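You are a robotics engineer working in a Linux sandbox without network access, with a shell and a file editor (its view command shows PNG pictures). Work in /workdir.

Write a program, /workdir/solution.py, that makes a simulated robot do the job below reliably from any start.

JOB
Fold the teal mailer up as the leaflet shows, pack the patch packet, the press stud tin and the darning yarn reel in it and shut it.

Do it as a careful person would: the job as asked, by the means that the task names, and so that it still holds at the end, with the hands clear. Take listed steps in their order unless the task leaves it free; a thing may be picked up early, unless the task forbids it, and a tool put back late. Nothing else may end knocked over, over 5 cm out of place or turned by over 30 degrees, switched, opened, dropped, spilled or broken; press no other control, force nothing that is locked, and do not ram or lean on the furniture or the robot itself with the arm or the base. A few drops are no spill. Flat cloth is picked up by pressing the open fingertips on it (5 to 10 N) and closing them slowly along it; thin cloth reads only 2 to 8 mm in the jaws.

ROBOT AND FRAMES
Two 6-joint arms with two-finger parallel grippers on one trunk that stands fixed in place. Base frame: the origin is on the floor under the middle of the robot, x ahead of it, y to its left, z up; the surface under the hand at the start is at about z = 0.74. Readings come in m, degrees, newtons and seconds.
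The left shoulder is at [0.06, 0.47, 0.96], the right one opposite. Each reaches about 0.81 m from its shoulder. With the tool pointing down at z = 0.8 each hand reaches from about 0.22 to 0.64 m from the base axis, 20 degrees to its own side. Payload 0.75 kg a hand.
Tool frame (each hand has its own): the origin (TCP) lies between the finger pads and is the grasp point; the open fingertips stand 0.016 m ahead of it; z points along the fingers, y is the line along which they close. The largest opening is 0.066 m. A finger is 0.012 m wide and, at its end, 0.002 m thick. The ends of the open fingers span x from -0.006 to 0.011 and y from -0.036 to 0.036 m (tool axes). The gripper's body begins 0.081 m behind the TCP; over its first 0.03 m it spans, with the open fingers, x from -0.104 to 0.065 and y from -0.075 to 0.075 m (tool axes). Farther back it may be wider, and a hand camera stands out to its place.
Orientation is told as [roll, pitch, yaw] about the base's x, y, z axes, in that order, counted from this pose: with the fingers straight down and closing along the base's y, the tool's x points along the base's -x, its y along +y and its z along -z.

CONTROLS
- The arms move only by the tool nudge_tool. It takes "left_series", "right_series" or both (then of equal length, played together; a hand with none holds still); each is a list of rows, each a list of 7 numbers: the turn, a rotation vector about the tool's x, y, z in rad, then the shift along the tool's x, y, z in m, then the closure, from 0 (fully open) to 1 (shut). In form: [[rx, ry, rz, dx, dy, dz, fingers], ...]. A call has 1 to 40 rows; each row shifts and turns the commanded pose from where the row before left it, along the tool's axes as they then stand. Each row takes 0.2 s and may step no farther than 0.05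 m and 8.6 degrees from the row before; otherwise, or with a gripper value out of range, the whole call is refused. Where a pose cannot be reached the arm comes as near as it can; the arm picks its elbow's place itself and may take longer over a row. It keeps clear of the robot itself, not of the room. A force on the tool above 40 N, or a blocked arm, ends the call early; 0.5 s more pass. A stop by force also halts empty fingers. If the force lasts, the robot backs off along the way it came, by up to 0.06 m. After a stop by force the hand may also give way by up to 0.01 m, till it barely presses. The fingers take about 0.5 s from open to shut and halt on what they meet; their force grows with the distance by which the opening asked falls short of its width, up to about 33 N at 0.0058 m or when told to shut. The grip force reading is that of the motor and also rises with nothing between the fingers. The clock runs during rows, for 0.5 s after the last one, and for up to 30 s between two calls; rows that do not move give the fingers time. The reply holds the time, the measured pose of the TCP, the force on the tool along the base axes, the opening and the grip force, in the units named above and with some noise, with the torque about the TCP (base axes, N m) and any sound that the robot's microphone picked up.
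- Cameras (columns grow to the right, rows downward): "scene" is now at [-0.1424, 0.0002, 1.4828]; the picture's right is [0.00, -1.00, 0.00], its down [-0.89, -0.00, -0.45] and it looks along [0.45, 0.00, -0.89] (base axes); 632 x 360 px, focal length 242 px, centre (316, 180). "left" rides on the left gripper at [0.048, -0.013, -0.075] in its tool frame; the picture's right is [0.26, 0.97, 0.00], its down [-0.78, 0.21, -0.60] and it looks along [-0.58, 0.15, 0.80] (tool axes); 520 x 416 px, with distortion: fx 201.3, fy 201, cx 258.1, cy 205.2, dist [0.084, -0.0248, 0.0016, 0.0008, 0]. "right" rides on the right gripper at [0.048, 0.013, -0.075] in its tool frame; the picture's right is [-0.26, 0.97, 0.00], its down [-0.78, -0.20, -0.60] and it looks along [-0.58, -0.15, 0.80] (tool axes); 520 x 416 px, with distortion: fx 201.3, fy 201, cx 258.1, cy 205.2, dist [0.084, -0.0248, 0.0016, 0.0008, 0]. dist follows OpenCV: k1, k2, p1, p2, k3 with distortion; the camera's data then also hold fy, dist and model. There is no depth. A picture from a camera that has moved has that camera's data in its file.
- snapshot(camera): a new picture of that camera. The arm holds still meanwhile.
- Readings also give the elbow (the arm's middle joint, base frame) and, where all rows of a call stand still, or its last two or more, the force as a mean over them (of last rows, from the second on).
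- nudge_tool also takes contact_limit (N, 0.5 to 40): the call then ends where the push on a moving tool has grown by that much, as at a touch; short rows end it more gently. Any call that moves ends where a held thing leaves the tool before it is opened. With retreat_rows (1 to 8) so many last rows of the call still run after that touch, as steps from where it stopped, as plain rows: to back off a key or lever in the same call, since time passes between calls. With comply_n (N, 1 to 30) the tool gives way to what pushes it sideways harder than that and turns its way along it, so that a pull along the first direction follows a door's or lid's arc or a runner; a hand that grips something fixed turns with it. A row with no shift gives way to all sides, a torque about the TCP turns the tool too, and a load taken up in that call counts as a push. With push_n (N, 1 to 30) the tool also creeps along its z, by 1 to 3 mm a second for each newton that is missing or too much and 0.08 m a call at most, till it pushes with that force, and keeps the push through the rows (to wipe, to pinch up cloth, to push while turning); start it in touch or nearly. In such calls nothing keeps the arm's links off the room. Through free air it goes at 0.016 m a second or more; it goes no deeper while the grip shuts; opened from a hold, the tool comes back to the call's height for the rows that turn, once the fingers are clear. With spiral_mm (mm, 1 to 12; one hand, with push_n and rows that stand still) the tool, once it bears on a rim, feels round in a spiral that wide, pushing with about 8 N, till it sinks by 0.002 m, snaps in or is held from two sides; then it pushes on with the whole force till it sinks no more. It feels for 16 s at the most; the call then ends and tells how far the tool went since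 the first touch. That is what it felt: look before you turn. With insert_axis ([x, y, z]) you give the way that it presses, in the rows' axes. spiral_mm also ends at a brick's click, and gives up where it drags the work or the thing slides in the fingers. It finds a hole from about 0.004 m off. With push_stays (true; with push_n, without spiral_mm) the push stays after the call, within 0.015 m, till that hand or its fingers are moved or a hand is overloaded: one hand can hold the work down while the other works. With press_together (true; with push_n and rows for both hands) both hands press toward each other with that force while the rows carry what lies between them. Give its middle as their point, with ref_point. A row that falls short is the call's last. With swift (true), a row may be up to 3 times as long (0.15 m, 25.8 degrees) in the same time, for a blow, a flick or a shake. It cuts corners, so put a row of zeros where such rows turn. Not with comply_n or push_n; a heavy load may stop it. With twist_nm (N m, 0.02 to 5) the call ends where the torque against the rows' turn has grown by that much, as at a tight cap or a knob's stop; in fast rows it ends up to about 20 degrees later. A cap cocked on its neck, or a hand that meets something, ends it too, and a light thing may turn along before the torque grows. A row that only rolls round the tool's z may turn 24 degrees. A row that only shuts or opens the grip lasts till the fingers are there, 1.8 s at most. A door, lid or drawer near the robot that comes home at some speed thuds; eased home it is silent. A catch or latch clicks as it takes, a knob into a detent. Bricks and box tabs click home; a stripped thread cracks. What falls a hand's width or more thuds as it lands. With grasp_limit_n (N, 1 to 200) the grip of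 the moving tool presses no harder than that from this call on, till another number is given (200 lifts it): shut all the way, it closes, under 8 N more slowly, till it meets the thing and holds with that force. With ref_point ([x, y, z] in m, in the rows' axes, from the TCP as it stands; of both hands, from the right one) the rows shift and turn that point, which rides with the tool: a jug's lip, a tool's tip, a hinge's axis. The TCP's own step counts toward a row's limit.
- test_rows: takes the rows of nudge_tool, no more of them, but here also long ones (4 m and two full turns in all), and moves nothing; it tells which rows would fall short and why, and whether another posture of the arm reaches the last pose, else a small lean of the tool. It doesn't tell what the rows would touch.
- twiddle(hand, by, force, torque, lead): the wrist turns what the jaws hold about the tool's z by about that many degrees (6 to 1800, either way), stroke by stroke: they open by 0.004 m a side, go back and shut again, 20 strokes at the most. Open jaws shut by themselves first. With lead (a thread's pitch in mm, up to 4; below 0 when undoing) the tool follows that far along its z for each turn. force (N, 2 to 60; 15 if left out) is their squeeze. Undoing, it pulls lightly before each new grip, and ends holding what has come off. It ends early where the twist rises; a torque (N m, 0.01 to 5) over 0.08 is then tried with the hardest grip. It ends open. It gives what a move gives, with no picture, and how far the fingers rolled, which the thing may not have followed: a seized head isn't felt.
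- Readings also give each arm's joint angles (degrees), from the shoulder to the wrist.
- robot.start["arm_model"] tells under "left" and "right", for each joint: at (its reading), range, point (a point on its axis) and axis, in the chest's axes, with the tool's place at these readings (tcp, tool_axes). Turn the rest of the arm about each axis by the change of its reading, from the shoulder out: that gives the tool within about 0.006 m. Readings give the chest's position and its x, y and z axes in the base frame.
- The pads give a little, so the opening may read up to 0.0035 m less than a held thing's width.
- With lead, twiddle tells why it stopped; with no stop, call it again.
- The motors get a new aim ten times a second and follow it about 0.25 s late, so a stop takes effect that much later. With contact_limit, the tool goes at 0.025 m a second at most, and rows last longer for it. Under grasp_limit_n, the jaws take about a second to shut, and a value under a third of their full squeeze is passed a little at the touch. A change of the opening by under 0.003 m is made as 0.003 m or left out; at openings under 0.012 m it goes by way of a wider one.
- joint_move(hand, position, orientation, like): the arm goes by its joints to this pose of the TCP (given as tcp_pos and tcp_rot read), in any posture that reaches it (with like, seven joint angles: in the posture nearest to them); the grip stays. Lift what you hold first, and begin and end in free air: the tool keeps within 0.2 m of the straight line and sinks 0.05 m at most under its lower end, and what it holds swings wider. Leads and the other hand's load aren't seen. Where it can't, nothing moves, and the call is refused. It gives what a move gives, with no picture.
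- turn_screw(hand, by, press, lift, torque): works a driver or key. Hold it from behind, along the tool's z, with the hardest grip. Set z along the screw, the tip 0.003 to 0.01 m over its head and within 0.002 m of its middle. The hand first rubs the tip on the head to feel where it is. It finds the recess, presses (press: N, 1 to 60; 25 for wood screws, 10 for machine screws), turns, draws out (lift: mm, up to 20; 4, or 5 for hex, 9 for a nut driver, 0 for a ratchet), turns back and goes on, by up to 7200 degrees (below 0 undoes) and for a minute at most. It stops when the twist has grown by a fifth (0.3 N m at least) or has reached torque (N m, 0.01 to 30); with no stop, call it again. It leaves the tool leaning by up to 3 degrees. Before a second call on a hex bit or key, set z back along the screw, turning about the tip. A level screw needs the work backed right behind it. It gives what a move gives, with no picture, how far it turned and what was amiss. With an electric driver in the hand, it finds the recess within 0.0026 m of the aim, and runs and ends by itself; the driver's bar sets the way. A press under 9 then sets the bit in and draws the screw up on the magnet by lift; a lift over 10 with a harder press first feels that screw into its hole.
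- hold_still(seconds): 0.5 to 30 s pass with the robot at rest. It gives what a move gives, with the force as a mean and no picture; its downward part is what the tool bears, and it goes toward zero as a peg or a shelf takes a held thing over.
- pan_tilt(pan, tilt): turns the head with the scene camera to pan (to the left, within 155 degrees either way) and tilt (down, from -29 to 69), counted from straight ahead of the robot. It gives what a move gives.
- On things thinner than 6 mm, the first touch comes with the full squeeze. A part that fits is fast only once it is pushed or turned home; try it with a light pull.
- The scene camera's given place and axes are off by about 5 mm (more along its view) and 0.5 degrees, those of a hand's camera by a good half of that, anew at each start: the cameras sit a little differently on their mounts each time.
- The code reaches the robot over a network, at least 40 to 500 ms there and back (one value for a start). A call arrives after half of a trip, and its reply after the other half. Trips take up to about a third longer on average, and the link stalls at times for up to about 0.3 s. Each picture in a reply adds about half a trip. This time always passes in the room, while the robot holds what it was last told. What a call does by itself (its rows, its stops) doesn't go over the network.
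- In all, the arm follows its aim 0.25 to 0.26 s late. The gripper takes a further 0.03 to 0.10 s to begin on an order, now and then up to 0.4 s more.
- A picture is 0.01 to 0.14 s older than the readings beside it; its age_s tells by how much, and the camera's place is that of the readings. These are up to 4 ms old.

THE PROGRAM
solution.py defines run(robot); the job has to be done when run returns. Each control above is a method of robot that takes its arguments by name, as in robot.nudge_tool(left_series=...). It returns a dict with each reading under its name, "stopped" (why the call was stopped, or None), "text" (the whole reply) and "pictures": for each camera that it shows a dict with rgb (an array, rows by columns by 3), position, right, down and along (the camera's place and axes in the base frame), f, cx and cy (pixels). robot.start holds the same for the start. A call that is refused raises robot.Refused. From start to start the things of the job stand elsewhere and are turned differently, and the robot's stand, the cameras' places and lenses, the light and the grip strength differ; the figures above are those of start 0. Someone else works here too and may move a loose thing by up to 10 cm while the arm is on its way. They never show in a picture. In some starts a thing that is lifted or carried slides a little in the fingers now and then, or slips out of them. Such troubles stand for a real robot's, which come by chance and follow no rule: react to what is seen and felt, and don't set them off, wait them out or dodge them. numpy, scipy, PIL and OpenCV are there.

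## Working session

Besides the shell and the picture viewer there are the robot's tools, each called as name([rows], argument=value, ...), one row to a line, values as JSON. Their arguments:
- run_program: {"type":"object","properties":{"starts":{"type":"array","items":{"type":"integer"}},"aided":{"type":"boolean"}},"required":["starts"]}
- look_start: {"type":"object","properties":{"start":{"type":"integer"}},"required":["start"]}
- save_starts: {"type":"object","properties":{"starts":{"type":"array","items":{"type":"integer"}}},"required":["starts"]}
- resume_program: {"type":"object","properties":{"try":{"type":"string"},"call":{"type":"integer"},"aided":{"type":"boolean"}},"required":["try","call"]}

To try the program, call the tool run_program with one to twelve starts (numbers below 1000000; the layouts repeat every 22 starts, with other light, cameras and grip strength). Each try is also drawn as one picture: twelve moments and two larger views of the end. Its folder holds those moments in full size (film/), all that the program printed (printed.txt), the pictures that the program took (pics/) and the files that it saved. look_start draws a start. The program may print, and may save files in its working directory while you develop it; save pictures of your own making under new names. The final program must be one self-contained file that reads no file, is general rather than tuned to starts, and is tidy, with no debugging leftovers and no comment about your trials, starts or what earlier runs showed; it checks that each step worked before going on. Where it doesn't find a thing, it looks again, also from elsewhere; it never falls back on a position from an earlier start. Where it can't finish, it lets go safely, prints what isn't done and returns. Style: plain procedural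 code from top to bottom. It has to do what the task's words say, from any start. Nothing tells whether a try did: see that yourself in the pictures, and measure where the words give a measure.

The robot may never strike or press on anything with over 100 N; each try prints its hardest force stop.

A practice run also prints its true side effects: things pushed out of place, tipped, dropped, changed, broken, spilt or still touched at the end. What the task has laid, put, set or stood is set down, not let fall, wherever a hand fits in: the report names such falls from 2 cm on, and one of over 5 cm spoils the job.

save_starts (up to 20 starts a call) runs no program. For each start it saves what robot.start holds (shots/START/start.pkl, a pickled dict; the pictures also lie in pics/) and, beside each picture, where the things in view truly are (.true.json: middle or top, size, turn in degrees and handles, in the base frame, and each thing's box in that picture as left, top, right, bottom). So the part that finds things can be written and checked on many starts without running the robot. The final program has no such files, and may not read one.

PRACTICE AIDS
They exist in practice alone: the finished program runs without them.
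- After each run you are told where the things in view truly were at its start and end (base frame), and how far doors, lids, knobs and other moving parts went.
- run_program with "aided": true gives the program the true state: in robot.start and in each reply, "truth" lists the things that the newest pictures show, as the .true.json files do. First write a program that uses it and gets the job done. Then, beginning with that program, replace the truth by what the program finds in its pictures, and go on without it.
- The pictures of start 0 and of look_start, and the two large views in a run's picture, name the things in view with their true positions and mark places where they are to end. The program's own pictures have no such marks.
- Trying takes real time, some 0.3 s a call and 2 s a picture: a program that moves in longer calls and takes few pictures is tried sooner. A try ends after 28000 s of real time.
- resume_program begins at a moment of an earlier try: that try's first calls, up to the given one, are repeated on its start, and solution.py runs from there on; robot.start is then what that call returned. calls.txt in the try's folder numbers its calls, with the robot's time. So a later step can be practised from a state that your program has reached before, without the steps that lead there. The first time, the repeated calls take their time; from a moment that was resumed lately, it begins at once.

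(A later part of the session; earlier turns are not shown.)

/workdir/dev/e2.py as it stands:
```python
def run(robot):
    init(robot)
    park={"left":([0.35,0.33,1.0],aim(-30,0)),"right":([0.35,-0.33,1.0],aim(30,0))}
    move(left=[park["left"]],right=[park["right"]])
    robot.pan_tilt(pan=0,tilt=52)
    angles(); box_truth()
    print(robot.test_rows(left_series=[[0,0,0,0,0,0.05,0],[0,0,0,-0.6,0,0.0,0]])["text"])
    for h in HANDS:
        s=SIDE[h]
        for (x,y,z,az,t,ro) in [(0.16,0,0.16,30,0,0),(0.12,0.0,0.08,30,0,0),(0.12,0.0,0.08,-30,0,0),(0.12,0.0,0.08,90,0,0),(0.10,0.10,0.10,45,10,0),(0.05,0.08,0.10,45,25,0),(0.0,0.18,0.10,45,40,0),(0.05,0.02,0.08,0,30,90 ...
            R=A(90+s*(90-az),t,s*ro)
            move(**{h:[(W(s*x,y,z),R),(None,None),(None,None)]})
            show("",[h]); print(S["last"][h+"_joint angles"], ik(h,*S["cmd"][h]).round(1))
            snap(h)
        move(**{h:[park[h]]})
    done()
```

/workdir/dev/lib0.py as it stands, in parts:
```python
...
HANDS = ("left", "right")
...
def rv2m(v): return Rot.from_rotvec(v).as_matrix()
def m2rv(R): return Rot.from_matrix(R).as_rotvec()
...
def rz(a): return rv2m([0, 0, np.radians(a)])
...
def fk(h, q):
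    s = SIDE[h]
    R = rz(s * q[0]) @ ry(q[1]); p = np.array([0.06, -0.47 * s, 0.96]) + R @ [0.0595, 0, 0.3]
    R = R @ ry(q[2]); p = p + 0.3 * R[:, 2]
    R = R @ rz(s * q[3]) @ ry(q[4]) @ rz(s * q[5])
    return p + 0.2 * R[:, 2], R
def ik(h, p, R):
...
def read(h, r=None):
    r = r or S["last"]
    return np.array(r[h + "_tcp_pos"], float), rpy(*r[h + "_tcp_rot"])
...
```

run_program(starts=[6,9], aided=true)

```text
start 6: the program ran to its end; ended at 78 s after 58 calls; force stops 0; side effects: none; picture: runs/004_start6/film.png
truly, at the start (base frame, m): teal mailer middle [0.371, -0.022, 0.741], turned -92.0 degrees; patch packet middle [0.523, 0.274, 0.749], turned 18.0 degrees; teal mailer inside top [0.375, -0.022, 0.743], turned -92.0 degrees; press stud tin middle [0.378, -0.311, 0.75], turned -125.0 degrees; darning yarn reel middle [0.505, -0.221, 0.755], turned -123.0 degrees; teal mailer right front ear middle [0.286, -0.133, 0.741], turned to -0.0 degrees (shut 90.0, open 0.0); teal mailer right outer wall middle [0.367, -0.144, 0.741], turned to -0.0 degrees (shut 90.0, open 0.0); teal mailer right wall top middle [0.367, -0.176, 0.741], turned to 0.0 degrees (shut 90.0, open 0.0); teal mailer right inner wall middle [0.366, -0.208, 0.741], turned to 0.0 degrees (shut 90.0, open 0.0); teal mailer left outer wall middle [0.375, 0.101, 0.741], turned to -0.0 degrees (shut 90.0, open 0.0); teal mailer left front ear middle [0.293, 0.094, 0.741], turned to -0.0 degrees (shut 90.0, open 0.0); teal mailer left wall top middle [0.376, 0.133, 0.741], turned to 0.0 degrees (shut 90.0, open 0.0); teal mailer right back ear middle [0.449, -0.138, 0.741], turned to 0.0 degrees (shut 90.0, open 0.0); teal mailer front wall middle [0.288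, -0.019, 0.741], turned to 0.0 degrees (shut 90.0, open 0.0); teal mailer left inner wall middle [0.377, 0.165, 0.741], turned to 0.0 degrees (shut 90.0, open 0.0); teal mailer left back ear middle [0.456, 0.09, 0.741], turned to 0.0 degrees (shut 90.0, open 0.0)
truly, at the end (base frame, m): teal mailer middle [0.371, -0.022, 0.741], turned -92.0 degrees; patch packet middle [0.523, 0.274, 0.749], turned 18.0 degrees; teal mailer inside top [0.375, -0.022, 0.743], turned -92.0 degrees; press stud tin middle [0.378, -0.311, 0.75], turned -125.0 degrees; darning yarn reel middle [0.505, -0.221, 0.755], turned -123.0 degrees; teal mailer right inner wall middle [0.366, -0.208, 0.741], turned to 0.0 degrees (shut 90.0, open 0.0); teal mailer right wall top middle [0.367, -0.176, 0.741], turned to 0.0 degrees (shut 90.0, open 0.0); teal mailer left inner wall middle [0.377, 0.165, 0.741], turned to 0.0 degrees (shut 90.0, open 0.0); teal mailer right outer wall middle [0.367, -0.144, 0.741], turned to -0.0 degrees (shut 90.0, open 0.0); teal mailer left wall top middle [0.376, 0.133, 0.741], turned to 0.0 degrees (shut 90.0, open 0.0); teal mailer right front ear middle [0.286, -0.133, 0.741], turned to -0.0 degrees (shut 90.0, open 0.0); teal mailer right back ear middle [0.449, -0.138, 0.741], turned to 0.0 degrees (shut 90.0, open 0.0); teal mailer left outer wall middle [0.375, 0.101, 0.741], turned to -0.0 degrees (shut 90.0, open 0.0); teal mailer left front ear middle [0.293, 0.094, 0.741], turned to -0.0 degrees (shut 90.0, open 0.0); teal mailer left back ear middle [0.456, 0.09, 0.741], turned to 0.0 degrees (shut 90.0, open 0.0); teal mailer right lid wing middle [0.533, -0.13, 0.741], turned to 0.0 degrees (shut 90.0, open 0.0)
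truly, parts that move: teal mailer right front ear turns from 90 (shut) to 0 (open) degrees: -0 at the start, -0 to -0 on the way, -0 at the end; teal mailer right outer wall turns from 90 (shut) to 0 (open) degrees: -0 at the start, -0 to -0 on the way, -0 at the end; teal mailer right wall top turns from 90 (shut) to 0 (open) degrees: 0 at the start, 0 to 0 on the way, 0 at the end; teal mailer right inner wall turns from 90 (shut) to 0 (open) degrees: 0 at the start, 0 to 0 on the way, 0 at the end; teal mailer left outer wall turns from 90 (shut) to 0 (open) degrees: -0 at the start, -0 to -0 on the way, -0 at the end; teal mailer left front ear turns from 90 (shut) to 0 (open) degrees: -0 at the start, -0 to -0 on the way, -0 at the end; teal mailer left wall top turns from 90 (shut) to 0 (open) degrees: 0 at the start, 0 to 0 on the way, 0 at the end; teal mailer right back ear turns from 90 (shut) to 0 (open) degrees: 0 at the start, 0 to 0 on the way, 0 at the end
4  24.6  86.5  -0.   68.9 -15.6]
 r t 43.8 p [ 0.3647 -0.1828  0.9033] err [-0.7 -0.9  3.3] rerr [ 0.1 -0.1 -0.3] F [-8.3, -9.1, 0.6] gap 0.066 
[43.3, 17.3, 0.0, 97.6, 0.1, 65.1, -14.5] [ 43.3  17.8  97.4   0.   64.9 -14.7]
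 r t 45.7 p [ 0.3659 -0.1456  0.8253] err [-0.9 -3.7  5.3] rerr [ 0.1 -0.1  0.1] F [-6.3, -7.4, 2.7] gap 0.066 
[46.7, 29.0, 0.0, 95.2, 0.0, 55.7, -11.4] [ 46.9  30.1  94.4   0.   55.5 -11.1]
 r t 48.7 p [ 0.3673 -0.1415  0.8232] err [0.5 0.4 3.2] rerr [ 0.2 -0.2 -0.2] F [-7.6, -8.5, 1.6] gap 0.066 
[46.9, 29.7, 0.0, 94.4, 0.0, 55.6, -70.9] [ 46.9  30.1  94.4   0.   55.5 -71.1]
 r t 53.7 p [ 0.368  -0.1411  0.8231] err [1.2 0.8 3.1] rerr [ 0.3 -0.3  0.2] F [-5.2, -6.4, 1.2] gap 0.066 
[46.9, 29.8, 0.0, 94.3, 0.0, 55.5, 48.7] [46.9 30.1 94.4  0.  55.5 48.9]
 r t 56.4 p [ 0.4663 -0.1261  0.8432] err [-1.1 -0.7  3.2] rerr [ 0.4 -0.  -0.1] F [-13.4, -10.5, 1.8] gap 0.066 
[39.9, 36.2, 0.0, 79.0, 1.0, 54.7, -3.4] [40.  36.8 78.4  0.6 54.9 -3.3]
 r t 58.2 p [ 0.4471 -0.0787  0.8242] err [ -2.1  -3.9 -15.8] rerr [-1.   1.4 -0.2] F [12.8, 11.9, -5.3] gap 0.066 
[45.6, 34.9, 0.0, 88.3, -1.6, 33.6, 4.0] [45.9 33.3 88.2 -2.2 33.5  4.4]
 r t 60.2 p [ 0.5477 -0.0286  0.8435] err [-3.2 -0.3  3.5] rerr [-0.2  0.3  0.2] F [-12.6, -9.9, 2.8] gap 0.066 
[41.9, 46.4, 0.0, 68.5, 2.1, 25.6, -2.8] [41.7 47.1 68.   1.9 24.9 -2.7]
 r t 63.3 p [ 0.3846 -0.0726  0.8069] err [ -4.6   0.1 -13.1] rerr [-1.   1.   0.4] F [6.5, 7.0, -6.9] gap 0.066 
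[42.8, 33.5, 0.0, 97.3, 38.5, 35.0, 15.3] [42.4 31.9 97.4 38.6 35.  15.4]
 r t 65.3 p [ 0.3807 -0.1721  0.7926] err [-5.1  0.5 -7.4] rerr [-0.3  0.9 -0.2] F [9.4, 6.3, -9.0] gap 0.066 
[26.4, 29.5, 0.0, 119.4, 82.0, 39.0, -42.1] [ 25.9  28.6 119.   81.   39.2 -41.6]
 r t 68.0 p [ 0.3642 -0.1708  0.8426] err [-1.6  1.1  2.6] rerr [ 0.6 -0.1  0. ] F [-8.9, -8.8, 0.5] gap 0.066 
[44.4, 23.9, 0.0, 100.0, 0.4, 55.5, 46.1] [44.3 24.5 99.6  0.  55.9 46.3]
 r t 71.9 p [ 0.3175 -0.1402  0.8495] err [  0.7  -0.  -10.5] rerr [-0.9  0.6 -0.5] F [7.5, 8.7, -5.7] gap 0.066 
[52.0, 22.8, 0.0, 100.4, -0.1, 57.9, -35.4] [ 52.1  21.1 100.8   0.   58.1 -35.9]
 r t 73.9 p [ 0.3409 -0.0626  0.8145] err [ 1.3 -1.7  4.5] rerr [-0.1 -0.1  0.1] F [-6.9, -10.2, 4.1] gap 0.066 
[54.0, 30.8, 0.0, 96.0, 5.5, 38.9, -17.9] [ 54.2  31.3  96.1   5.7  38.2 -17.8]
 r t 76.4 p [ 0.3625 -0.1816  0.8881] err [ -2.9   0.3 -11.9] rerr [-0.7  1.   0.2] F [5.9, 5.6, -7.1] gap 0.066 
[43.5, 19.2, 0.0, 97.8, 0.2, 64.2, -14.8] [ 43.3  17.8  97.4   0.   64.9 -14.7]

start 9: the program ran to its end; ended at 82 s after 58 calls; force stops 0; side effects: none; picture: runs/004_start9/film.png
truly, at the start (base frame, m): teal mailer middle [0.392, -0.013, 0.741], turned -88.0 degrees; patch packet middle [0.471, 0.255, 0.749], turned 14.0 degrees; teal mailer inside top [0.396, -0.013, 0.743], turned -88.0 degrees; press stud tin middle [0.294, -0.229, 0.75], turned -127.0 degrees; darning yarn reel middle [0.562, -0.241, 0.755], turned -114.0 degrees; teal mailer right inner wall middle [0.398, -0.2, 0.741], turned to 0.0 degrees (shut 90.0, open 0.0); teal mailer right wall top middle [0.397, -0.168, 0.741], turned to 0.0 degrees (shut 90.0, open 0.0); teal mailer right outer wall middle [0.396, -0.136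, 0.741], turned to -0.0 degrees (shut 90.0, open 0.0); teal mailer right front ear middle [0.314, -0.129, 0.741], turned to -0.0 degrees (shut 90.0, open 0.0); teal mailer right back ear middle [0.477, -0.124, 0.741], turned to 0.0 degrees (shut 90.0, open 0.0); teal mailer left front ear middle [0.307, 0.098, 0.741], turned to -0.0 degrees (shut 90.0, open 0.0); teal mailer front wall middle [0.309, -0.016, 0.741], turned to 0.0 degrees (shut 90.0, open 0.0); teal mailer left outer wall middle [0.388, 0.109, 0.741], turned to -0.0 degrees (shut 90.0, open 0.0); teal mailer left wall top middle [0.387, 0.141, 0.741], turned to 0.0 degrees (shut 90.0, open 0.0); teal mailer left inner wall middle [0.386, 0.173, 0.741], turned to 0.0 degrees (shut 90.0, open 0.0); teal mailer right lid wing middle [0.56, -0.111, 0.741], turned to 0.0 degrees (shut 90.0, open 0.0)
truly, at the end (base frame, m): teal mailer middle [0.392, -0.013, 0.741], turned -88.0 degrees; patch packet middle [0.471, 0.255, 0.749], turned 14.0 degrees; teal mailer inside top [0.396, -0.013, 0.743], turned -88.0 degrees; press stud tin middle [0.294, -0.229, 0.75], turned -127.0 degrees; darning yarn reel middle [0.562, -0.241, 0.755], turned -114.0 degrees; teal mailer right inner wall middle [0.398, -0.2, 0.741], turned to 0.0 degrees (shut 90.0, open 0.0); teal mailer left inner wall middle [0.386, 0.173, 0.741], turned to 0.0 degrees (shut 90.0, open 0.0); teal mailer right wall top middle [0.397, -0.168, 0.741], turned to 0.0 degrees (shut 90.0, open 0.0); teal mailer left wall top middle [0.387, 0.141, 0.741], turned to 0.0 degrees (shut 90.0, open 0.0); teal mailer right outer wall middle [0.396, -0.136, 0.741], turned to -0.0 degrees (shut 90.0, open 0.0); teal mailer right front ear middle [0.314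, -0.129, 0.741], turned to -0.0 degrees (shut 90.0, open 0.0); teal mailer left outer wall middle [0.388, 0.109, 0.741], turned to -0.0 degrees (shut 90.0, open 0.0); teal mailer left front ear middle [0.307, 0.098, 0.741], turned to -0.0 degrees (shut 90.0, open 0.0); teal mailer right back ear middle [0.477, -0.124, 0.741], turned to 0.0 degrees (shut 90.0, open 0.0); teal mailer left back ear middle [0.47, 0.103, 0.741], turned to 0.0 degrees (shut 90.0, open 0.0); teal mailer right lid wing middle [0.56, -0.111, 0.741], turned to 0.0 degrees (shut 90.0, open 0.0)
truly, parts that move: teal mailer right inner wall turns from 90 (shut) to 0 (open) degrees: 0 at the start, 0 to 0 on the way, 0 at the end; teal mailer right wall top turns from 90 (shut) to 0 (open) degrees: 0 at the start, 0 to 0 on the way, 0 at the end; teal mailer right outer wall turns from 90 (shut) to 0 (open) degrees: -0 at the start, -0 to -0 on the way, -0 at the end; teal mailer right front ear turns from 90 (shut) to 0 (open) degrees: -0 at the start, -0 to -0 on the way, -0 at the end; teal mailer right back ear turns from 90 (shut) to 0 (open) degrees: 0 at the start, 0 to 0 on the way, 0 at the end; teal mailer left front ear turns from 90 (shut) to 0 (open) degrees: -0 at the start, -0 to -0 on the way, -0 at the end; teal mailer front wall turns from 90 (shut) to 0 (open) degrees: 0 at the start, 0 to 0 on the way, 0 at the end; teal mailer left outer wall turns from 90 (shut) to 0 (open) degrees: -0 at the start, -0 to -0 on the way, -0 at the end
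 r t 46.0 p [ 0.3988 -0.1748  0.9018] err [ 1.2 -1.9  1.8] rerr [-0.  -0.1 -0.5] F [-10.0, -9.0, 0.2] gap 0.0659 
[41.1, 22.8, 0.0, 89.1, -0.1, 68.1, -20.4] [ 41.4  23.   89.2   0.   67.9 -20.6]
 r t 48.0 p [ 0.3961 -0.1339  0.8226] err [-0.1 -1.   2.6] rerr [-0.1 -0.  -0.2] F [-10.1, -10.4, 2.4] gap 0.0659 
[45.1, 34.1, 0.0, 86.6, -0.2, 59.5, -16.7] [ 45.1  34.4  86.5   0.   59.1 -16.9]
 r t 51.2 p [ 0.3975 -0.1325  0.8225] err [1.3 0.4 2.5] rerr [-0.1 -0.3 -0.2] F [-6.3, -6.5, 0.7] gap 0.0659 
[45.1, 34.2, 0.0, 86.3, -0.3, 59.3, -76.6] [ 45.1  34.4  86.5   0.   59.1 -76.9]
 r t 56.2 p [ 0.3965 -0.1323  0.8219] err [0.3 0.6 1.9] rerr [ 0.1 -0.1  0.2] F [-3.8, -2.8, 1.3] gap 0.0659 
[45.1, 34.3, 0.0, 86.3, 0.0, 59.3, 42.8] [45.1 34.4 86.5 -0.  59.1 43.1]
 r t 59.0 p [ 0.4935 -0.1074  0.8422] err [-1.9  2.   2.2] rerr [ 0.1  0.1 -0.2] F [-15.6, -11.2, -0.2] gap 0.0659 
[39.4, 43.0, 0.0, 66.5, 1.7, 60.7, -8.2] [39.1 43.1 66.6  1.6 60.4 -8.5]
 r t 60.9 p [ 0.4727 -0.0637  0.8238] err [ -1.   -3.5 -16.2] rerr [-1.3  1.4  0.2] F [12.9, 11.6, -4.3] gap 0.0659 
[44.1, 39.9, 0.0, 78.8, 2.1, 38.3, -4.6] [44.3 38.  79.4  1.8 37.6 -3.9]
 r t 63.1 p [ 0.5676 -0.0059  0.8404] err [-4.3  0.8  0.4] rerr [-0.4  0.4  0.2] F [-16.3, -12.7, 2.5] gap 0.0659 
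[41.3, 53.7, 0.0, 54.7, 7.0, 32.6, -10.6] [ 41.   54.   54.4   7.2  31.9 -10.7]
 r t 66.3 p [ 0.4113 -0.064   0.8063] err [ -2.4  -1.7 -13.7] rerr [-0.9  0.9  0.3] F [12.7, 10.9, -6.4] gap 0.0659 
[40.8, 38.1, 0.0, 88.5, 36.4, 41.0, 13.4] [40.7 36.5 88.7 36.4 41.  13.7]
 r t 68.5 p [ 0.4155 -0.1602  0.7929] err [-1.7  2.  -7.1] rerr [-0.2  0.8  0.1] F [9.0, 6.2, -6.0] gap 0.0659 
[25.0, 34.5, 0.0, 108.4, 71.6, 43.6, -34.5] [ 24.7  33.3 108.8  71.4  43.5 -34.6]
 r t 71.2 p [ 0.3972 -0.1647  0.8409] err [-0.  -1.8  0.9] rerr [ 0.3  0.1 -0.1] F [-9.0, -8.3, -0.2] gap 0.0659 
[42.0, 28.8, 0.0, 92.0, 0.4, 59.1, 39.9] [42.3 29.1 91.5  0.  59.3 40.3]
 r t 75.2 p [ 0.3478 -0.1354  0.8494] err [  1.6  -0.7 -10.6] rerr [-0.5  0.4 -0.7] F [10.5, 10.2, -3.6] gap 0.0659 
[49.3, 26.2, 0.0, 94.6, -0.1, 59.8, -42.0] [ 49.5  24.8  94.7  -0.   60.5 -42.5]
 r t 77.4 p [ 0.3639 -0.0578  0.8108] err [ 0.5 -3.8  0.8] rerr [-0.4  0.  -0. ] F [-7.7, -10.8, 3.4] gap 0.0659 
[51.7, 34.2, 0.0, 90.5, 7.5, 41.9, -25.4] [ 51.9  34.5  90.1   7.7  41.5 -25.2]
 r t 80.0 p [ 0.3931 -0.1748  0.8862] err [ -4.5  -1.9 -13.8] rerr [-1.1  1.1  0.1] F [-1.0, 0.7, -6.8] gap 0.0659 
[41.6, 24.2, 0.0, 90.1, -0.1, 67.3, -20.5] [ 41.4  23.   89.2   0.   67.9 -20.6]
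```

```bash
cd /workdir; cat >> dev/lib0.py <<'E'
def project(pic, P, pose=None):
    c, R = pose if pose is not None else campose(pic)
    Q = (np.asarray(P, float) - c) @ R
    z = np.maximum(Q[..., 2], 1e-4); x = Q[..., 0] / z; y = Q[..., 1] / z
    if pic.get("dist") is not None:
        k1, k2, p1, p2, _ = pic["dist"]; r2 = np.minimum(x * x + y * y, 3.0); g = 1 + k1 * r2 + k2 * r2 * r2
        x, y = x * g + 2 * p1 * x * y + p2 * (r2 + 2 * x * x), y * g + p1 * (r2 + 2 * y * y) + 2 * p2 * x * y
    return np.stack([pic["f"] * x + pic["cx"], pic.get("fy", pic["f"]) * y + pic["cy"]], -1)
def campose(pic):
    R = np.array([pic["right"], pic["down"], pic["along"]], float).T
    u, _, v = np.linalg.svd(R)
    return np.array(pic["position"], float), u @ v
_out = []
_print = print
def print(*a):
    open("out.txt", "a").write(" ".join(str(x) for x in a) + "\n")
E
cat > dev/rect.py <<'E'
exec(open('/workdir/dev/lib0.py').read()); print=_print
L=pickle.load(open('runs/004_start6/log.pkl','rb'))
B=(np.array([0.371,-0.022,0.74]),rz(-92))
xs=np.arange(-0.24,0.24,0.001); ys=np.arange(0.29,-0.14,-0.001)
X,Y=np.meshgrid(xs,ys); P=np.stack([X,Y,X*0+0.003],-1)@B[1].T+B[0]
ims=[]
for i in (0,1,5,7,13,15,19,21,27):
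    uv=project(L[i]['pic'],P).astype(np.float32)
    im=cv2.remap(L[i]['pic']['rgb'],uv[...,0],uv[...,1],cv2.INTER_CUBIC)
    for x in (-0.215,-0.0933,0.0933,0.215): cv2.line(im,(int((x+.24)*1000),0),(int((x+.24)*1000),430),(255,0,0),1)
    for y in (-0.1115,-0.054,0.054,0.2164): cv2.line(im,(0,int((.29-y)*1000)),(480,int((.29-y)*1000)),(255,0,0),1)
    ims.append(im)
cv2.imwrite('v/a.png',np.vstack([np.hstack(ims[i:i+3]) for i in (0,3,6)])[...,::-1])
for i in (1,5,7,15,19):
    p,R=read(L[i]['cam'],L[i]); c,Rc=campose(L[i]['pic']); print(R.T@(c-p), (R.T@Rc).T.ravel())
E
python3 dev/rect.py
```

```text
Traceback (most recent call last):
  File "/workdir/dev/rect.py", line 8, in <module>
    uv=project(L[i]['pic'],P).astype(np.float32)
               ~^^^
IndexError: list index out of range
```

View /workdir/v/a.png

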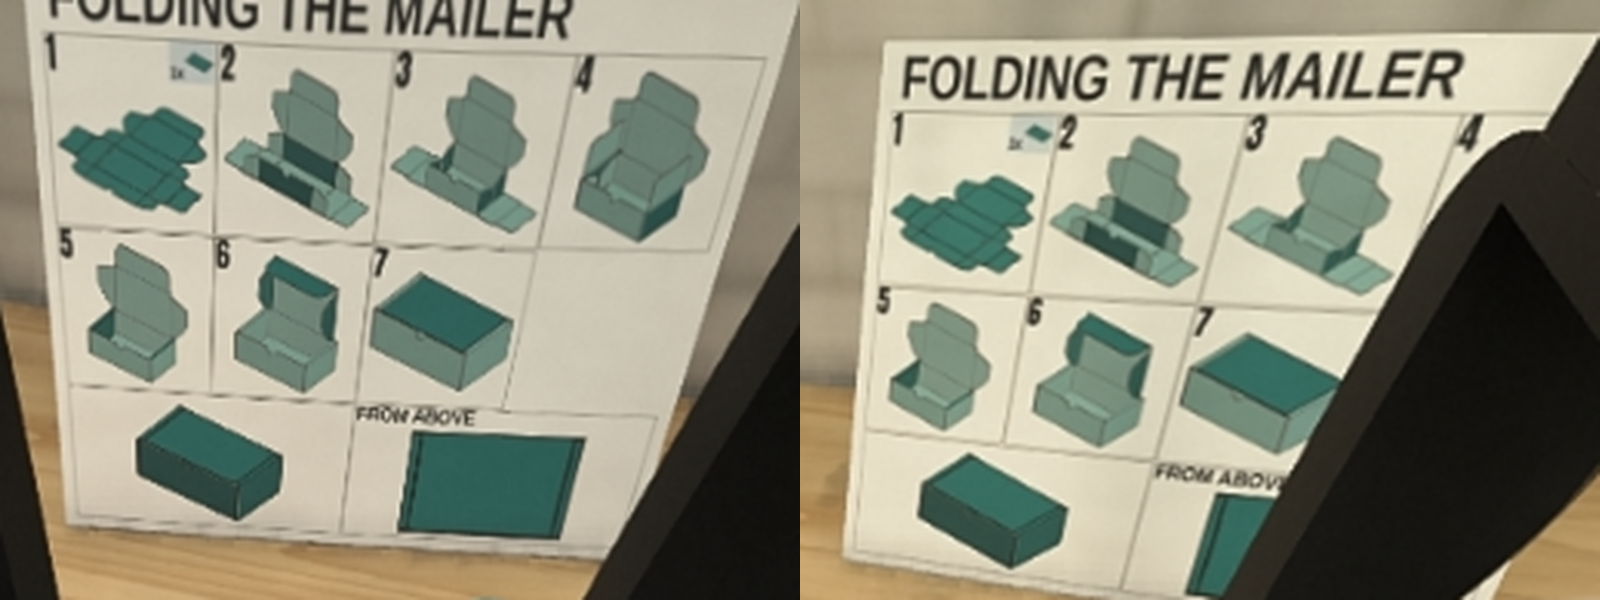

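```bash
cd /workdir; sed -i 's/(0,1,5,7,13,15,19,21,27)/(0,1,5,7,12,14,18,20,25)/' dev/rect.py; python3 dev/rect.py
```

```text
[ 0.0485 -0.0136 -0.0747] [ 0.2556  0.9668 -0.0001 -0.7761  0.2051 -0.5964 -0.5765  0.1525  0.8027]
[ 0.0488 -0.0132 -0.0746] [ 0.2556  0.9668 -0.0008 -0.7767  0.2049 -0.5956 -0.5756  0.1529  0.8033]
[ 0.0483 -0.0138 -0.0749] [ 0.2555  0.9668 -0.001  -0.7756  0.2043 -0.5973 -0.5773  0.1534  0.802 ]
[ 0.0485  0.0132 -0.0744] [-0.2564  0.9666 -0.0004 -0.7748 -0.2058 -0.5978 -0.5779 -0.153   0.8016]
[ 0.0484  0.0131 -0.0745] [-0.2573  0.9663 -0.0006 -0.7748 -0.2067 -0.5975 -0.5775 -0.1532  0.8019]
```

View /workdir/v/a.png

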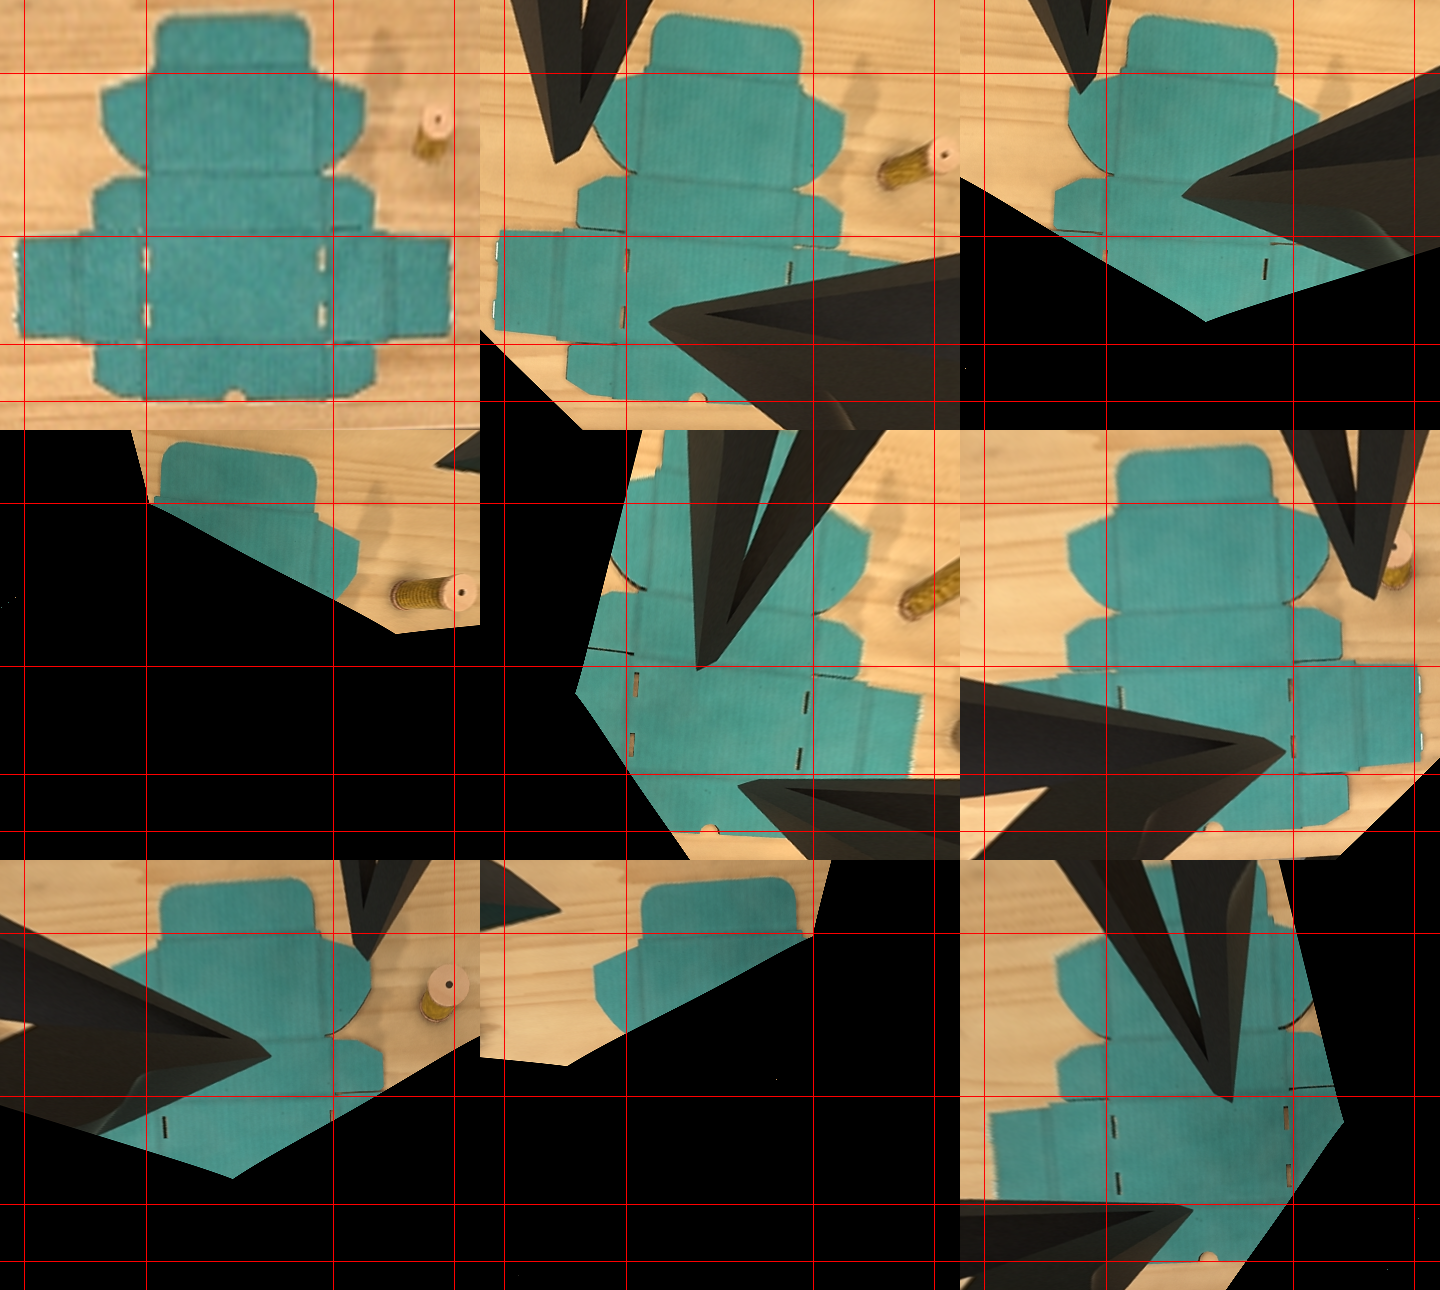

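```bash
cd /workdir; cat > dev/flatfit.py <<'E'
exec(open('/workdir/dev/lib0.py').read()); print=_print
from scipy.optimize import least_squares
import sys,os
HALF=[(0,-101.5),(7,-104.5),(10,-111.5),(90,-111.5),(118,-109),(137,-96),(137,-57),None,(137,-54),(151,-54),(151,-51),(214,-49),(214,49),(151,51),(151,54),(137,54),None,(137,57),(137,96),(118,109),(90,111.5),None,(90,116),(105,127),(118,145),(126,165),(126,198),(82,213),None,(76,217),(76,252),(71,263),(60,268),(0,268)]
if os.path.exists('dev/half.py'): exec(open('dev/half.py').read())
def samples():
    P=[];N=[]
    for a,b in zip(HALF[:-1],HALF[1:]):
        if a is None or b is None: continue
        a=np.array(a,float);b=np.array(b,float);l=np.linalg.norm(b-a)
        if l<4: continue
        k=max(1,int(l/4)); t=(b-a)/l
        for u in (np.arange(k)+.5)/k:
            for s in (1,-1):
                p=a+(b-a)*u; P.append([s*p[0]/1e3,p[1]/1e3,0.0028]); N.append([s*t[1],-t[0],0])
    return np.array(P),np.array(N)
def teal(rgb):
    f=rgb.astype(np.float32); return (f[...,1]-f[...,0])/(f[...,1]+f[...,0]+30)
def samp(im,uv): return cv2.remap(im,uv[...,0].astype(np.float32),uv[...,1].astype(np.float32),cv2.INTER_LINEAR,borderValue=float('nan'))
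def fit(pic,B):
    P,N=samples(); P=P@B[1].T+B[0]; N=N@B[1].T
    f=pic['rgb'].astype(np.float32); T=teal(pic['rgb']); G=cv2.GaussianBlur(f[...,1]-f[...,0],(0,0),0.6); V=f.max(2)
    c0,Rc=campose(pic); x=np.zeros(6)
    pose=lambda x:(c0+x[:3],rv2m(x[3:])@Rc)
    for rad in (25,18,12,8,5,4,4):
        uv=project(pic,P,pose(x)); n=project(pic,P+N*1e-4,pose(x))-uv; tt=project(pic,P+np.cross(N,[0,0,1])*1e-4,pose(x))-uv
        m=np.stack([tt[:,1],-tt[:,0]],1); m/=np.linalg.norm(m,axis=1)[:,None]+1e-12; m*=np.sign((m*n).sum(1))[:,None]
        s=np.arange(-rad-3,rad+3.01,0.5); Q=uv[:,None]+m[:,None]*s[None,:,None]
        t=samp(T,Q); v=samp(V,Q); g=samp(G,Q)
        d=g[:,5:-7]-g[:,7:-5]; ok=(t[:,:-12]>0.15)&(t[:,12:]<-0.02)&(v[:,12:]>70)
        d=np.where(ok,d,0); d=np.nan_to_num(d); k=d.argmax(1); i=np.arange(len(k)); good=(d[i,k]>5)&(k>0)&(k<d.shape[1]-1)&(((P-pose(x)[0])@pose(x)[1][:,2])>0.03)
        k=np.clip(k,1,d.shape[1]-2); gg=np.stack([g[i,k+o] for o in range(1,12)],1); mid=(gg[:,0]+np.maximum(gg[:,-1],-10))/2
        off=((np.clip((gg-gg[:,-1:]*0)/(gg[:,:1]+1e-3),0,1)).sum(1)-5.5)*0.5
        off=((np.clip((gg-gg[:,-1:])/(gg[:,:1]-gg[:,-1:]+1e-3),0,1)).sum(1)-5.5)*0.5
        tgt=uv+m*(s[k+6]+off)[:,None]; good&=np.isfinite(off)
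        r=lambda x:np.r_[((project(pic,P[good],pose(x))-tgt[good])*m[good]).sum(1),x[:3]/0.015,x[3:]/0.08]
        x=least_squares(r,x,loss='cauchy',f_scale=max(0.6,rad/6)).x
    e=r(x)[:-6]
    return pose(x),x,good.sum(),np.median(abs(e))
if __name__=='__main__':
  xs=np.arange(0,0.23,0.00025); ys=np.arange(0.28,-0.12,-0.00025)
  acc=0;wt=0;out=[]
  for run,B in (('004_start6',(np.array([0.371,-0.022,0.74]),rz(-92))),('004_start9',(np.array([0.392,-0.013,0.74]),rz(-88)))):
    L=pickle.load(open(f'runs/{run}/log.pkl','rb'))
    for e in L:
        pose,x,n,res=fit(e['pic'],B); h=e['cam']
        out.append((run,e,pose,n,res))
        if h!='scene':
            p,R=read(h,e); dR=rv2m(x[3:]); tip=pose[0]+dR@(p+0.016*R[:,2]-campose(e['pic'])[0])-(p+0.016*R[:,2])
            print(h[0],n,round(res,2),'tip',(tip*1000).round(1),'rot tool',np.degrees(R.T@x[3:]).round(1),e[h+'_joint angles'])
        else: print(n,res,x)
        if h=='scene' or n<90: continue
        for s in (1,-1):
            X,Y=np.meshgrid(xs*s,ys); P=np.stack([X,Y,X*0+0.0028],-1)@B[1].T+B[0]
            uv=project(e['pic'],P,pose).astype(np.float32); f=e['pic']['rgb']
            m=cv2.erode(((cv2.morphologyEx(f.max(2),cv2.MORPH_CLOSE,np.ones((9,9))))>95).astype(np.float32),np.ones((7,7)))
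            D=P-pose[0]; w=cv2.remap(m,uv[...,0],uv[...,1],cv2.INTER_LINEAR)*(0.1*abs(D[...,2])/np.linalg.norm(D,axis=2)**2)**5*(D@pose[1][:,2]>0.04)
            acc=acc+cv2.remap(f,uv[...,0],uv[...,1],cv2.INTER_CUBIC)*w[...,None]; wt=wt+w
  im=(acc/(wt[...,None]+1e-12)).astype(np.uint8).copy()
  for x in range(0,230,10): cv2.line(im,(x*4,0),(x*4,1600),(255,255,255),1) if x%50==0 else [cv2.circle(im,(x*4,y*4),1,(255,0,0),-1) for y in range(0,400,10)]
  for y in range(-100,280,50): cv2.line(im,(0,(280-y)*4),(920,(280-y)*4),(255,255,255),1); cv2.putText(im,str(y),(2,(280-y)*4-3),0,0.6,(0,0,0))
  cv2.imwrite('v/a.png',im[...,::-1]); pickle.dump([(r,{k:v for k,v in e.items()},p,n,res) for r,e,p,n,res in out],open('dev/fits.pkl','wb'))
E
python3 dev/flatfit.py | head -27
```

```text
357 0.23030005281481208 [-0.0026  0.0033 -0.014  -0.0084 -0.0074 -0.0064]
l 279 0.52 tip [-0.4 -5.1 -0.7] rot tool [ 2.9 -0.8 -3.6] [46.2, 23.6, 0.0, 87.6, 0.1, 68.5, -15.5]
l 194 0.28 tip [ 0.4 -0.8 -3.6] rot tool [ 3.2 -1.3 -3.9] [49.6, 35.4, 0.0, 83.9, 0.1, 60.4, -12.5]
l 190 0.4 tip [ 1.6 -4.1 -2.4] rot tool [ 1.1 -3.3 -3.7] [49.7, 35.8, 0.0, 83.1, 0.0, 60.8, -72.0]
l 139 0.52 tip [-0.5 -4.7 -2.3] rot tool [ 1.3  1.8 -4.1] [49.7, 35.8, 0.0, 83.0, -0.1, 60.7, 47.5]
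l 118 0.28 tip [ 5.2 -3.8 -0.9] rot tool [ 3.5  0.2 -4.4] [43.7, 43.7, 0.0, 64.8, 0.7, 61.5, -3.7]
l 134 0.73 tip [ 8.6  0.7 -6.4] rot tool [ 2.7 -1.4 -4.1] [48.8, 41.9, 0.0, 75.2, -1.0, 40.0, 2.6]
l 83 0.27 tip [ 8.1 -9.9 -2.7] rot tool [-4.   1.5 -6.9] [45.2, 56.1, 0.0, 49.5, 2.2, 34.6, -3.1]
l 135 0.44 tip [ 8.1 -3.1  2.6] rot tool [ 2.2  0.1 -4.7] [45.5, 39.2, 0.0, 86.1, 34.9, 39.6, 18.8]
l 169 0.44 tip [14.6 -2.5  5. ] rot tool [ 1.5 -2.  -4.8] [31.0, 34.3, 0.0, 108.6, 74.8, 40.1, -32.6]
l 142 0.67 tip [-1.4 -4.8 -2.1] rot tool [ 1.6  1.4 -4.1] [47.1, 30.0, 0.0, 89.5, 0.6, 60.1, 45.0]
l 282 0.64 tip [-0.9 -3.9 -1.7] rot tool [ 2.4 -2.2 -4. ] [54.4, 28.8, 0.0, 90.5, -0.1, 62.3, -37.1]
l 158 0.41 tip [ 3.8 -1.5 -1.6] rot tool [ 2.1 -1.3 -4.6] [56.4, 36.1, 0.0, 86.0, 5.6, 43.7, -19.6]
l 276 0.5 tip [-0.2 -4.4 -0.7] rot tool [ 3.  -0.9 -3.7] [46.4, 26.0, 0.0, 86.9, 0.5, 68.2, -16.1]
r 274 0.55 tip [-0.8  6.4  2.7] rot tool [-1.2  0.8  2.5] [43.3, 17.3, 0.0, 97.6, 0.1, 65.1, -14.5]
r 196 0.39 tip [-0.4  2.1 -0.3] rot tool [-1.4  0.2  2.6] [46.7, 29.0, 0.0, 95.2, 0.0, 55.7, -11.4]
r 188 0.41 tip [-3.4  3.4 -0.4] rot tool [-1.1 -1.4  2.4] [46.9, 29.7, 0.0, 94.4, 0.0, 55.6, -70.9]
r 145 0.6 tip [3.4 3.1 2.6] rot tool [-0.2  1.9  2.9] [46.9, 29.8, 0.0, 94.3, 0.0, 55.5, 48.7]
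r 116 0.31 tip [4.8 4.  4.6] rot tool [-2.   2.   3.3] [39.9, 36.2, 0.0, 79.0, 1.0, 54.7, -3.4]
r 100 0.41 tip [ 6.6  0.7 -2.6] rot tool [-0.6  0.2  3.3] [45.6, 34.9, 0.0, 88.3, -1.6, 33.6, 4.0]
r 85 0.26 tip [ 4.9 12.2 -1.2] rot tool [5.9 2.9 5.2] [41.9, 46.4, 0.0, 68.5, 2.1, 25.6, -2.8]
r 140 0.46 tip [4.7 5.3 4.6] rot tool [0.1 0.3 3.5] [42.8, 33.5, 0.0, 97.3, 38.5, 35.0, 15.3]
r 173 0.41 tip [10.1  2.9  6.7] rot tool [-0.9 -0.9  2.8] [26.4, 29.5, 0.0, 119.4, 82.0, 39.0, -42.1]
r 152 0.62 tip [1.6 4.4 1.2] rot tool [0.7 1.  2.8] [44.4, 23.9, 0.0, 100.0, 0.4, 55.5, 46.1]
r 279 0.56 tip [-2.   4.9  3.5] rot tool [-1.9  0.1  2.7] [52.0, 22.8, 0.0, 100.4, -0.1, 57.9, -35.4]
r 154 0.42 tip [1.5 2.3 0.9] rot tool [-1.   0.1  2.8] [54.0, 30.8, 0.0, 96.0, 5.5, 38.9, -17.9]
r 271 0.53 tip [-1.1  5.7  2.2] rot tool [-1.3  0.7  2.6] [43.5, 19.2, 0.0, 97.8, 0.2, 64.2, -14.8]
```

View /workdir/v/a.png

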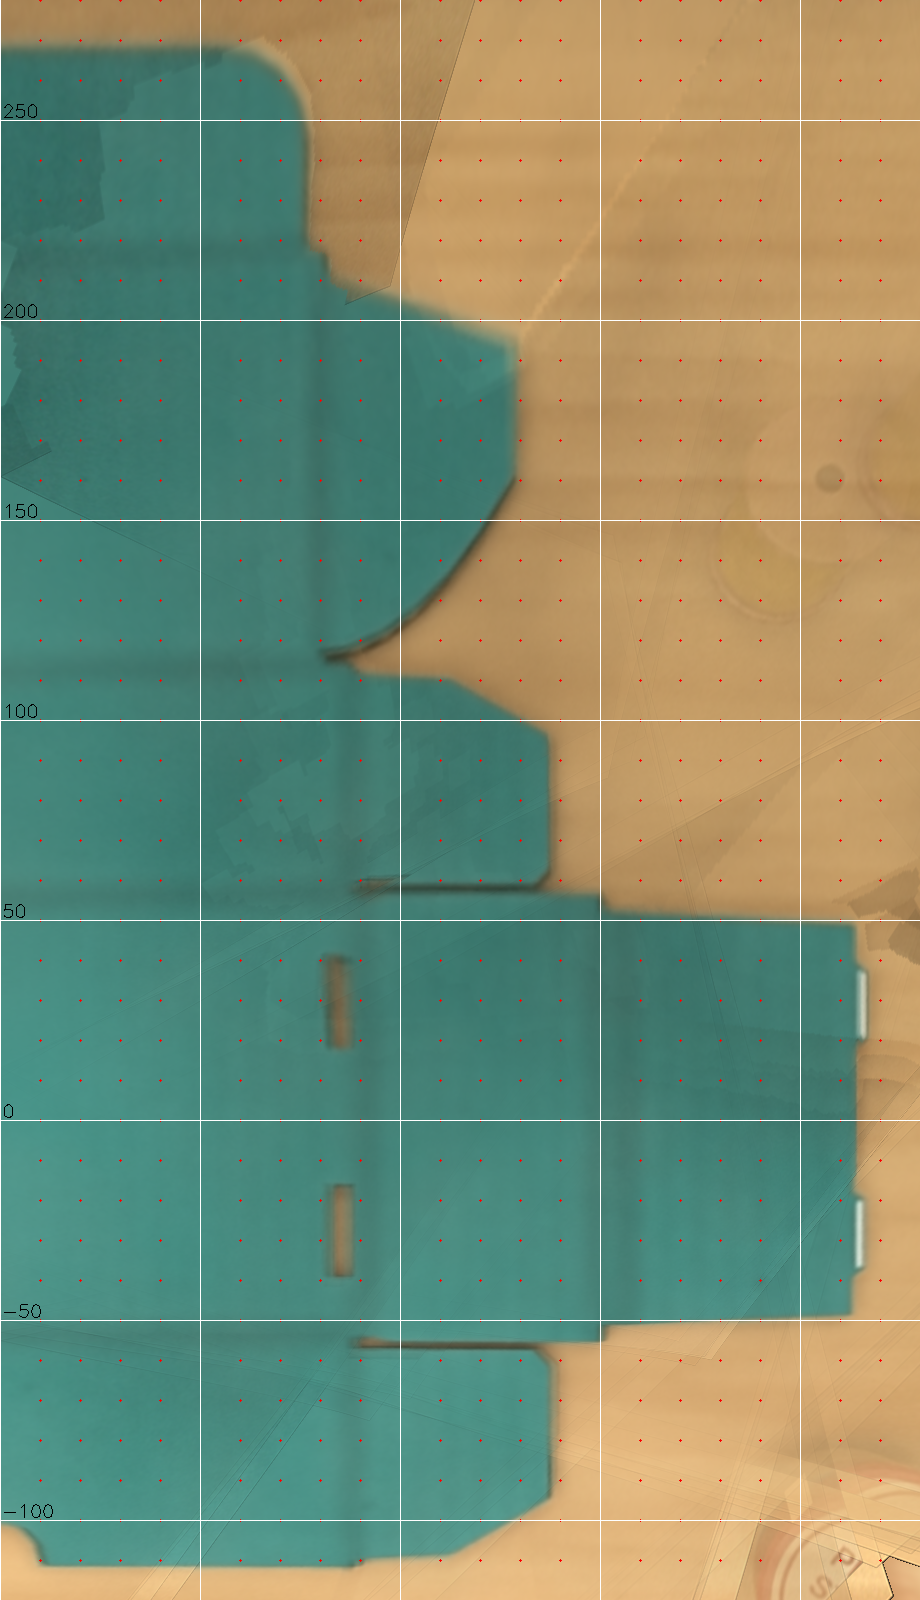

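```bash
cd /workdir; cat > dev/half.py <<'E'
HALF=[(0,-101),(7,-104),(10.5,-111.5),(90,-111.5),None,(91,-109.7),(113,-108.7),(137.3,-95),(137.3,-61),None,(138,-55.5),(151.4,-55.5),None,(152,-51.8),(213.5,-48.3),(213.5,-39),None,(213.5,-18),(213.5,18),None,(213.5,39),(213.5,48.3),(152,51.8),None,(151.4,55.5),(138,55.5),None,(137.3,61),(137.3,95),(113,108.7),(91,109.7),None,(90,119.5),(99,124),(107,131),(116,142),(128.5,161),(128.5,193),(82,208),None,(76.5,217),(76.5,250),(72.5,260),(66,265.5),(57,268),(0,268)]
E
python3 dev/flatfit.py | awk '{print $2,$3}' | tr '\n' ';'; cat > dev/armerr.py <<'E'
exec(open('/workdir/dev/lib0.py').read()); print=_print
from scipy.optimize import least_squares
F=pickle.load(open('dev/fits.pkl','rb'))
for run in ('004_start6','004_start9'):
  for h in HANDS:
    D=[(e,p,n) for r,e,p,n,res in F if r==run and e['cam']==h and n>100]
    def res(x,mode):
        o=[]
        for e,(c,Rc),n in D:
            p,R=read(h,e); c0,R0c=campose(e['pic']); q=ik(h,p,R)
            tc=R.T@(c0-p); Rm=R.T@R0c
            dq=x[:6].copy()
            if mode>0:
                w=p-0.2*R[:,2]; rr=np.hypot(w[0]-0.06,abs(w[1])-0.47)
                dq[1]+=x[15]*(rr-0.45)*10; dq[2]+=x[16]*(np.sin(np.radians(q[1]+q[2]))-0.85); dq[4]+=x[17]*np.hypot(R[0,2],R[1,2])*np.cos(np.radians(q[3])); dq[3]+=x[18]*np.hypot(R[0,2],R[1,2])*np.sin(np.radians(q[3]))
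            p1,R1=fk(h,q+dq)
            cm=p1+R1@(tc+x[6:9]/1000)+x[12:15]/1000; Rcm=R1@rv2m(np.radians(x[9:12]))@Rm
            tt=R0c.T@(p+0.016*R[:,2]-c0)
            o.append(np.r_[((c+Rc@tt)-(cm+Rcm@tt))*1000,np.degrees(m2rv(Rc@Rcm.T))*2])
        return np.r_[np.ravel(o),x[:6]/3,x[6:9]/2,x[9:12]/0.3,x[12:15]/3,x[15:]/5]
    for mode in (0,1):
        s=least_squares(res,np.zeros(19),args=(mode,),loss='soft_l1'); r=s.fun[:len(D)*6].reshape(-1,6)
        print(run,h,mode,s.x.round(1),'rms',np.sqrt((r**2).mean(0)).round(1))
E
python3 dev/armerr.py
```

```text
0.13156033432135775 [;266 0.26;191 0.2;181 0.31;126 0.36;116 0.16;129 0.21;84 0.17;136 0.2;158 0.3;129 0.34;268 0.37;147 0.27;262 0.24;258 0.25;198 0.26;178 0.34;133 0.41;114 0.13;105 0.24;87 0.21;136 0.3;166 0.33;138 0.39;268 0.41;141 0.24;254 0.2;0.19551360395451822 [-0.0004;246 0.29;200 0.27;169 0.21;137 0.33;118 0.13;107 0.14;97 0.18;138 0.31;175 0.27;138 0.38;278 0.4;158 0.37;242 0.28;264 0.27;183 0.22;177 0.34;133 0.35;118 0.12;107 0.19;88 0.25;135 0.28;158 0.21;133 0.42;263 0.46;154 0.35;254 0.27;004_start6 left 0 [-1.2  0.2 -0.2  3.6 -0.1  0.9  1.   0.2  4.3 -0.  -0.3 -0.   0.5 -1.1  0.9  0.   0.   0.   0. ] rms [0.7 0.9 1.4 0.5 0.6 0.3]
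004_start6 left 1 [-1.1 -0.  -0.2  3.5  0.   1.1  0.9  0.4  2.7 -0.  -0.2 -0.   1.1 -0.7 -1.2  0.5 -1.  -1.6  0.2] rms [0.4 1.2 0.8 0.4 0.6 0.3]
004_start6 right 0 [-1.   0.5 -0.5  1.7  0.8  0.7 -2.4  2.1  0.2  0.2 -0.1 -0.  -1.2  3.3  2.   0.   0.   0.   0. ] rms [0.6 0.9 1.4 0.5 0.6 0.3]
004_start6 right 1 [-0.7  0.5 -0.6  1.7  0.9  1.  -2.4  1.9 -0.3  0.2 -0.1 -0.  -0.5  2.2  0.9  0.3 -0.4 -1.4 -0. ] rms [0.5 0.8 1.1 0.6 0.6 0.3]
004_start9 left 0 [-1.3  0.7 -0.6  2.5  1.4 -1.9  0.7  0.9 -0.3 -0.1  0.1 -0.   1.2 -3.4  2.9  0.   0.   0.   0. ] rms [0.8 0.6 1.7 0.5 0.8 0.3]
004_start9 left 1 [-1.2  0.6 -0.8  2.6  1.8 -1.8  0.7  1.  -0.8 -0.2  0.1 -0.   1.7 -2.3  0.9  0.4 -1.3 -1.4  0. ] rms [0.5 0.8 1.2 0.4 0.8 0.4]
004_start9 right 0 [ 0.   0.8 -0.6 -0.7  1.1  1.1 -3.5 -0.3  2.3  0.4 -0.2  0.   1.9  3.9  2.4  0.   0.   0.   0. ] rms [1.  1.1 1.3 0.5 0.6 0.3]
004_start9 right 1 [ 0.3  0.5 -0.6 -0.8  1.3  1.3 -3.5 -0.6  1.4  0.4 -0.1  0.   2.8  3.2  0.1  0.5 -1.1 -1.7  0.4] rms [0.8 1.1 0.8 0.5 0.6 0.3]
```

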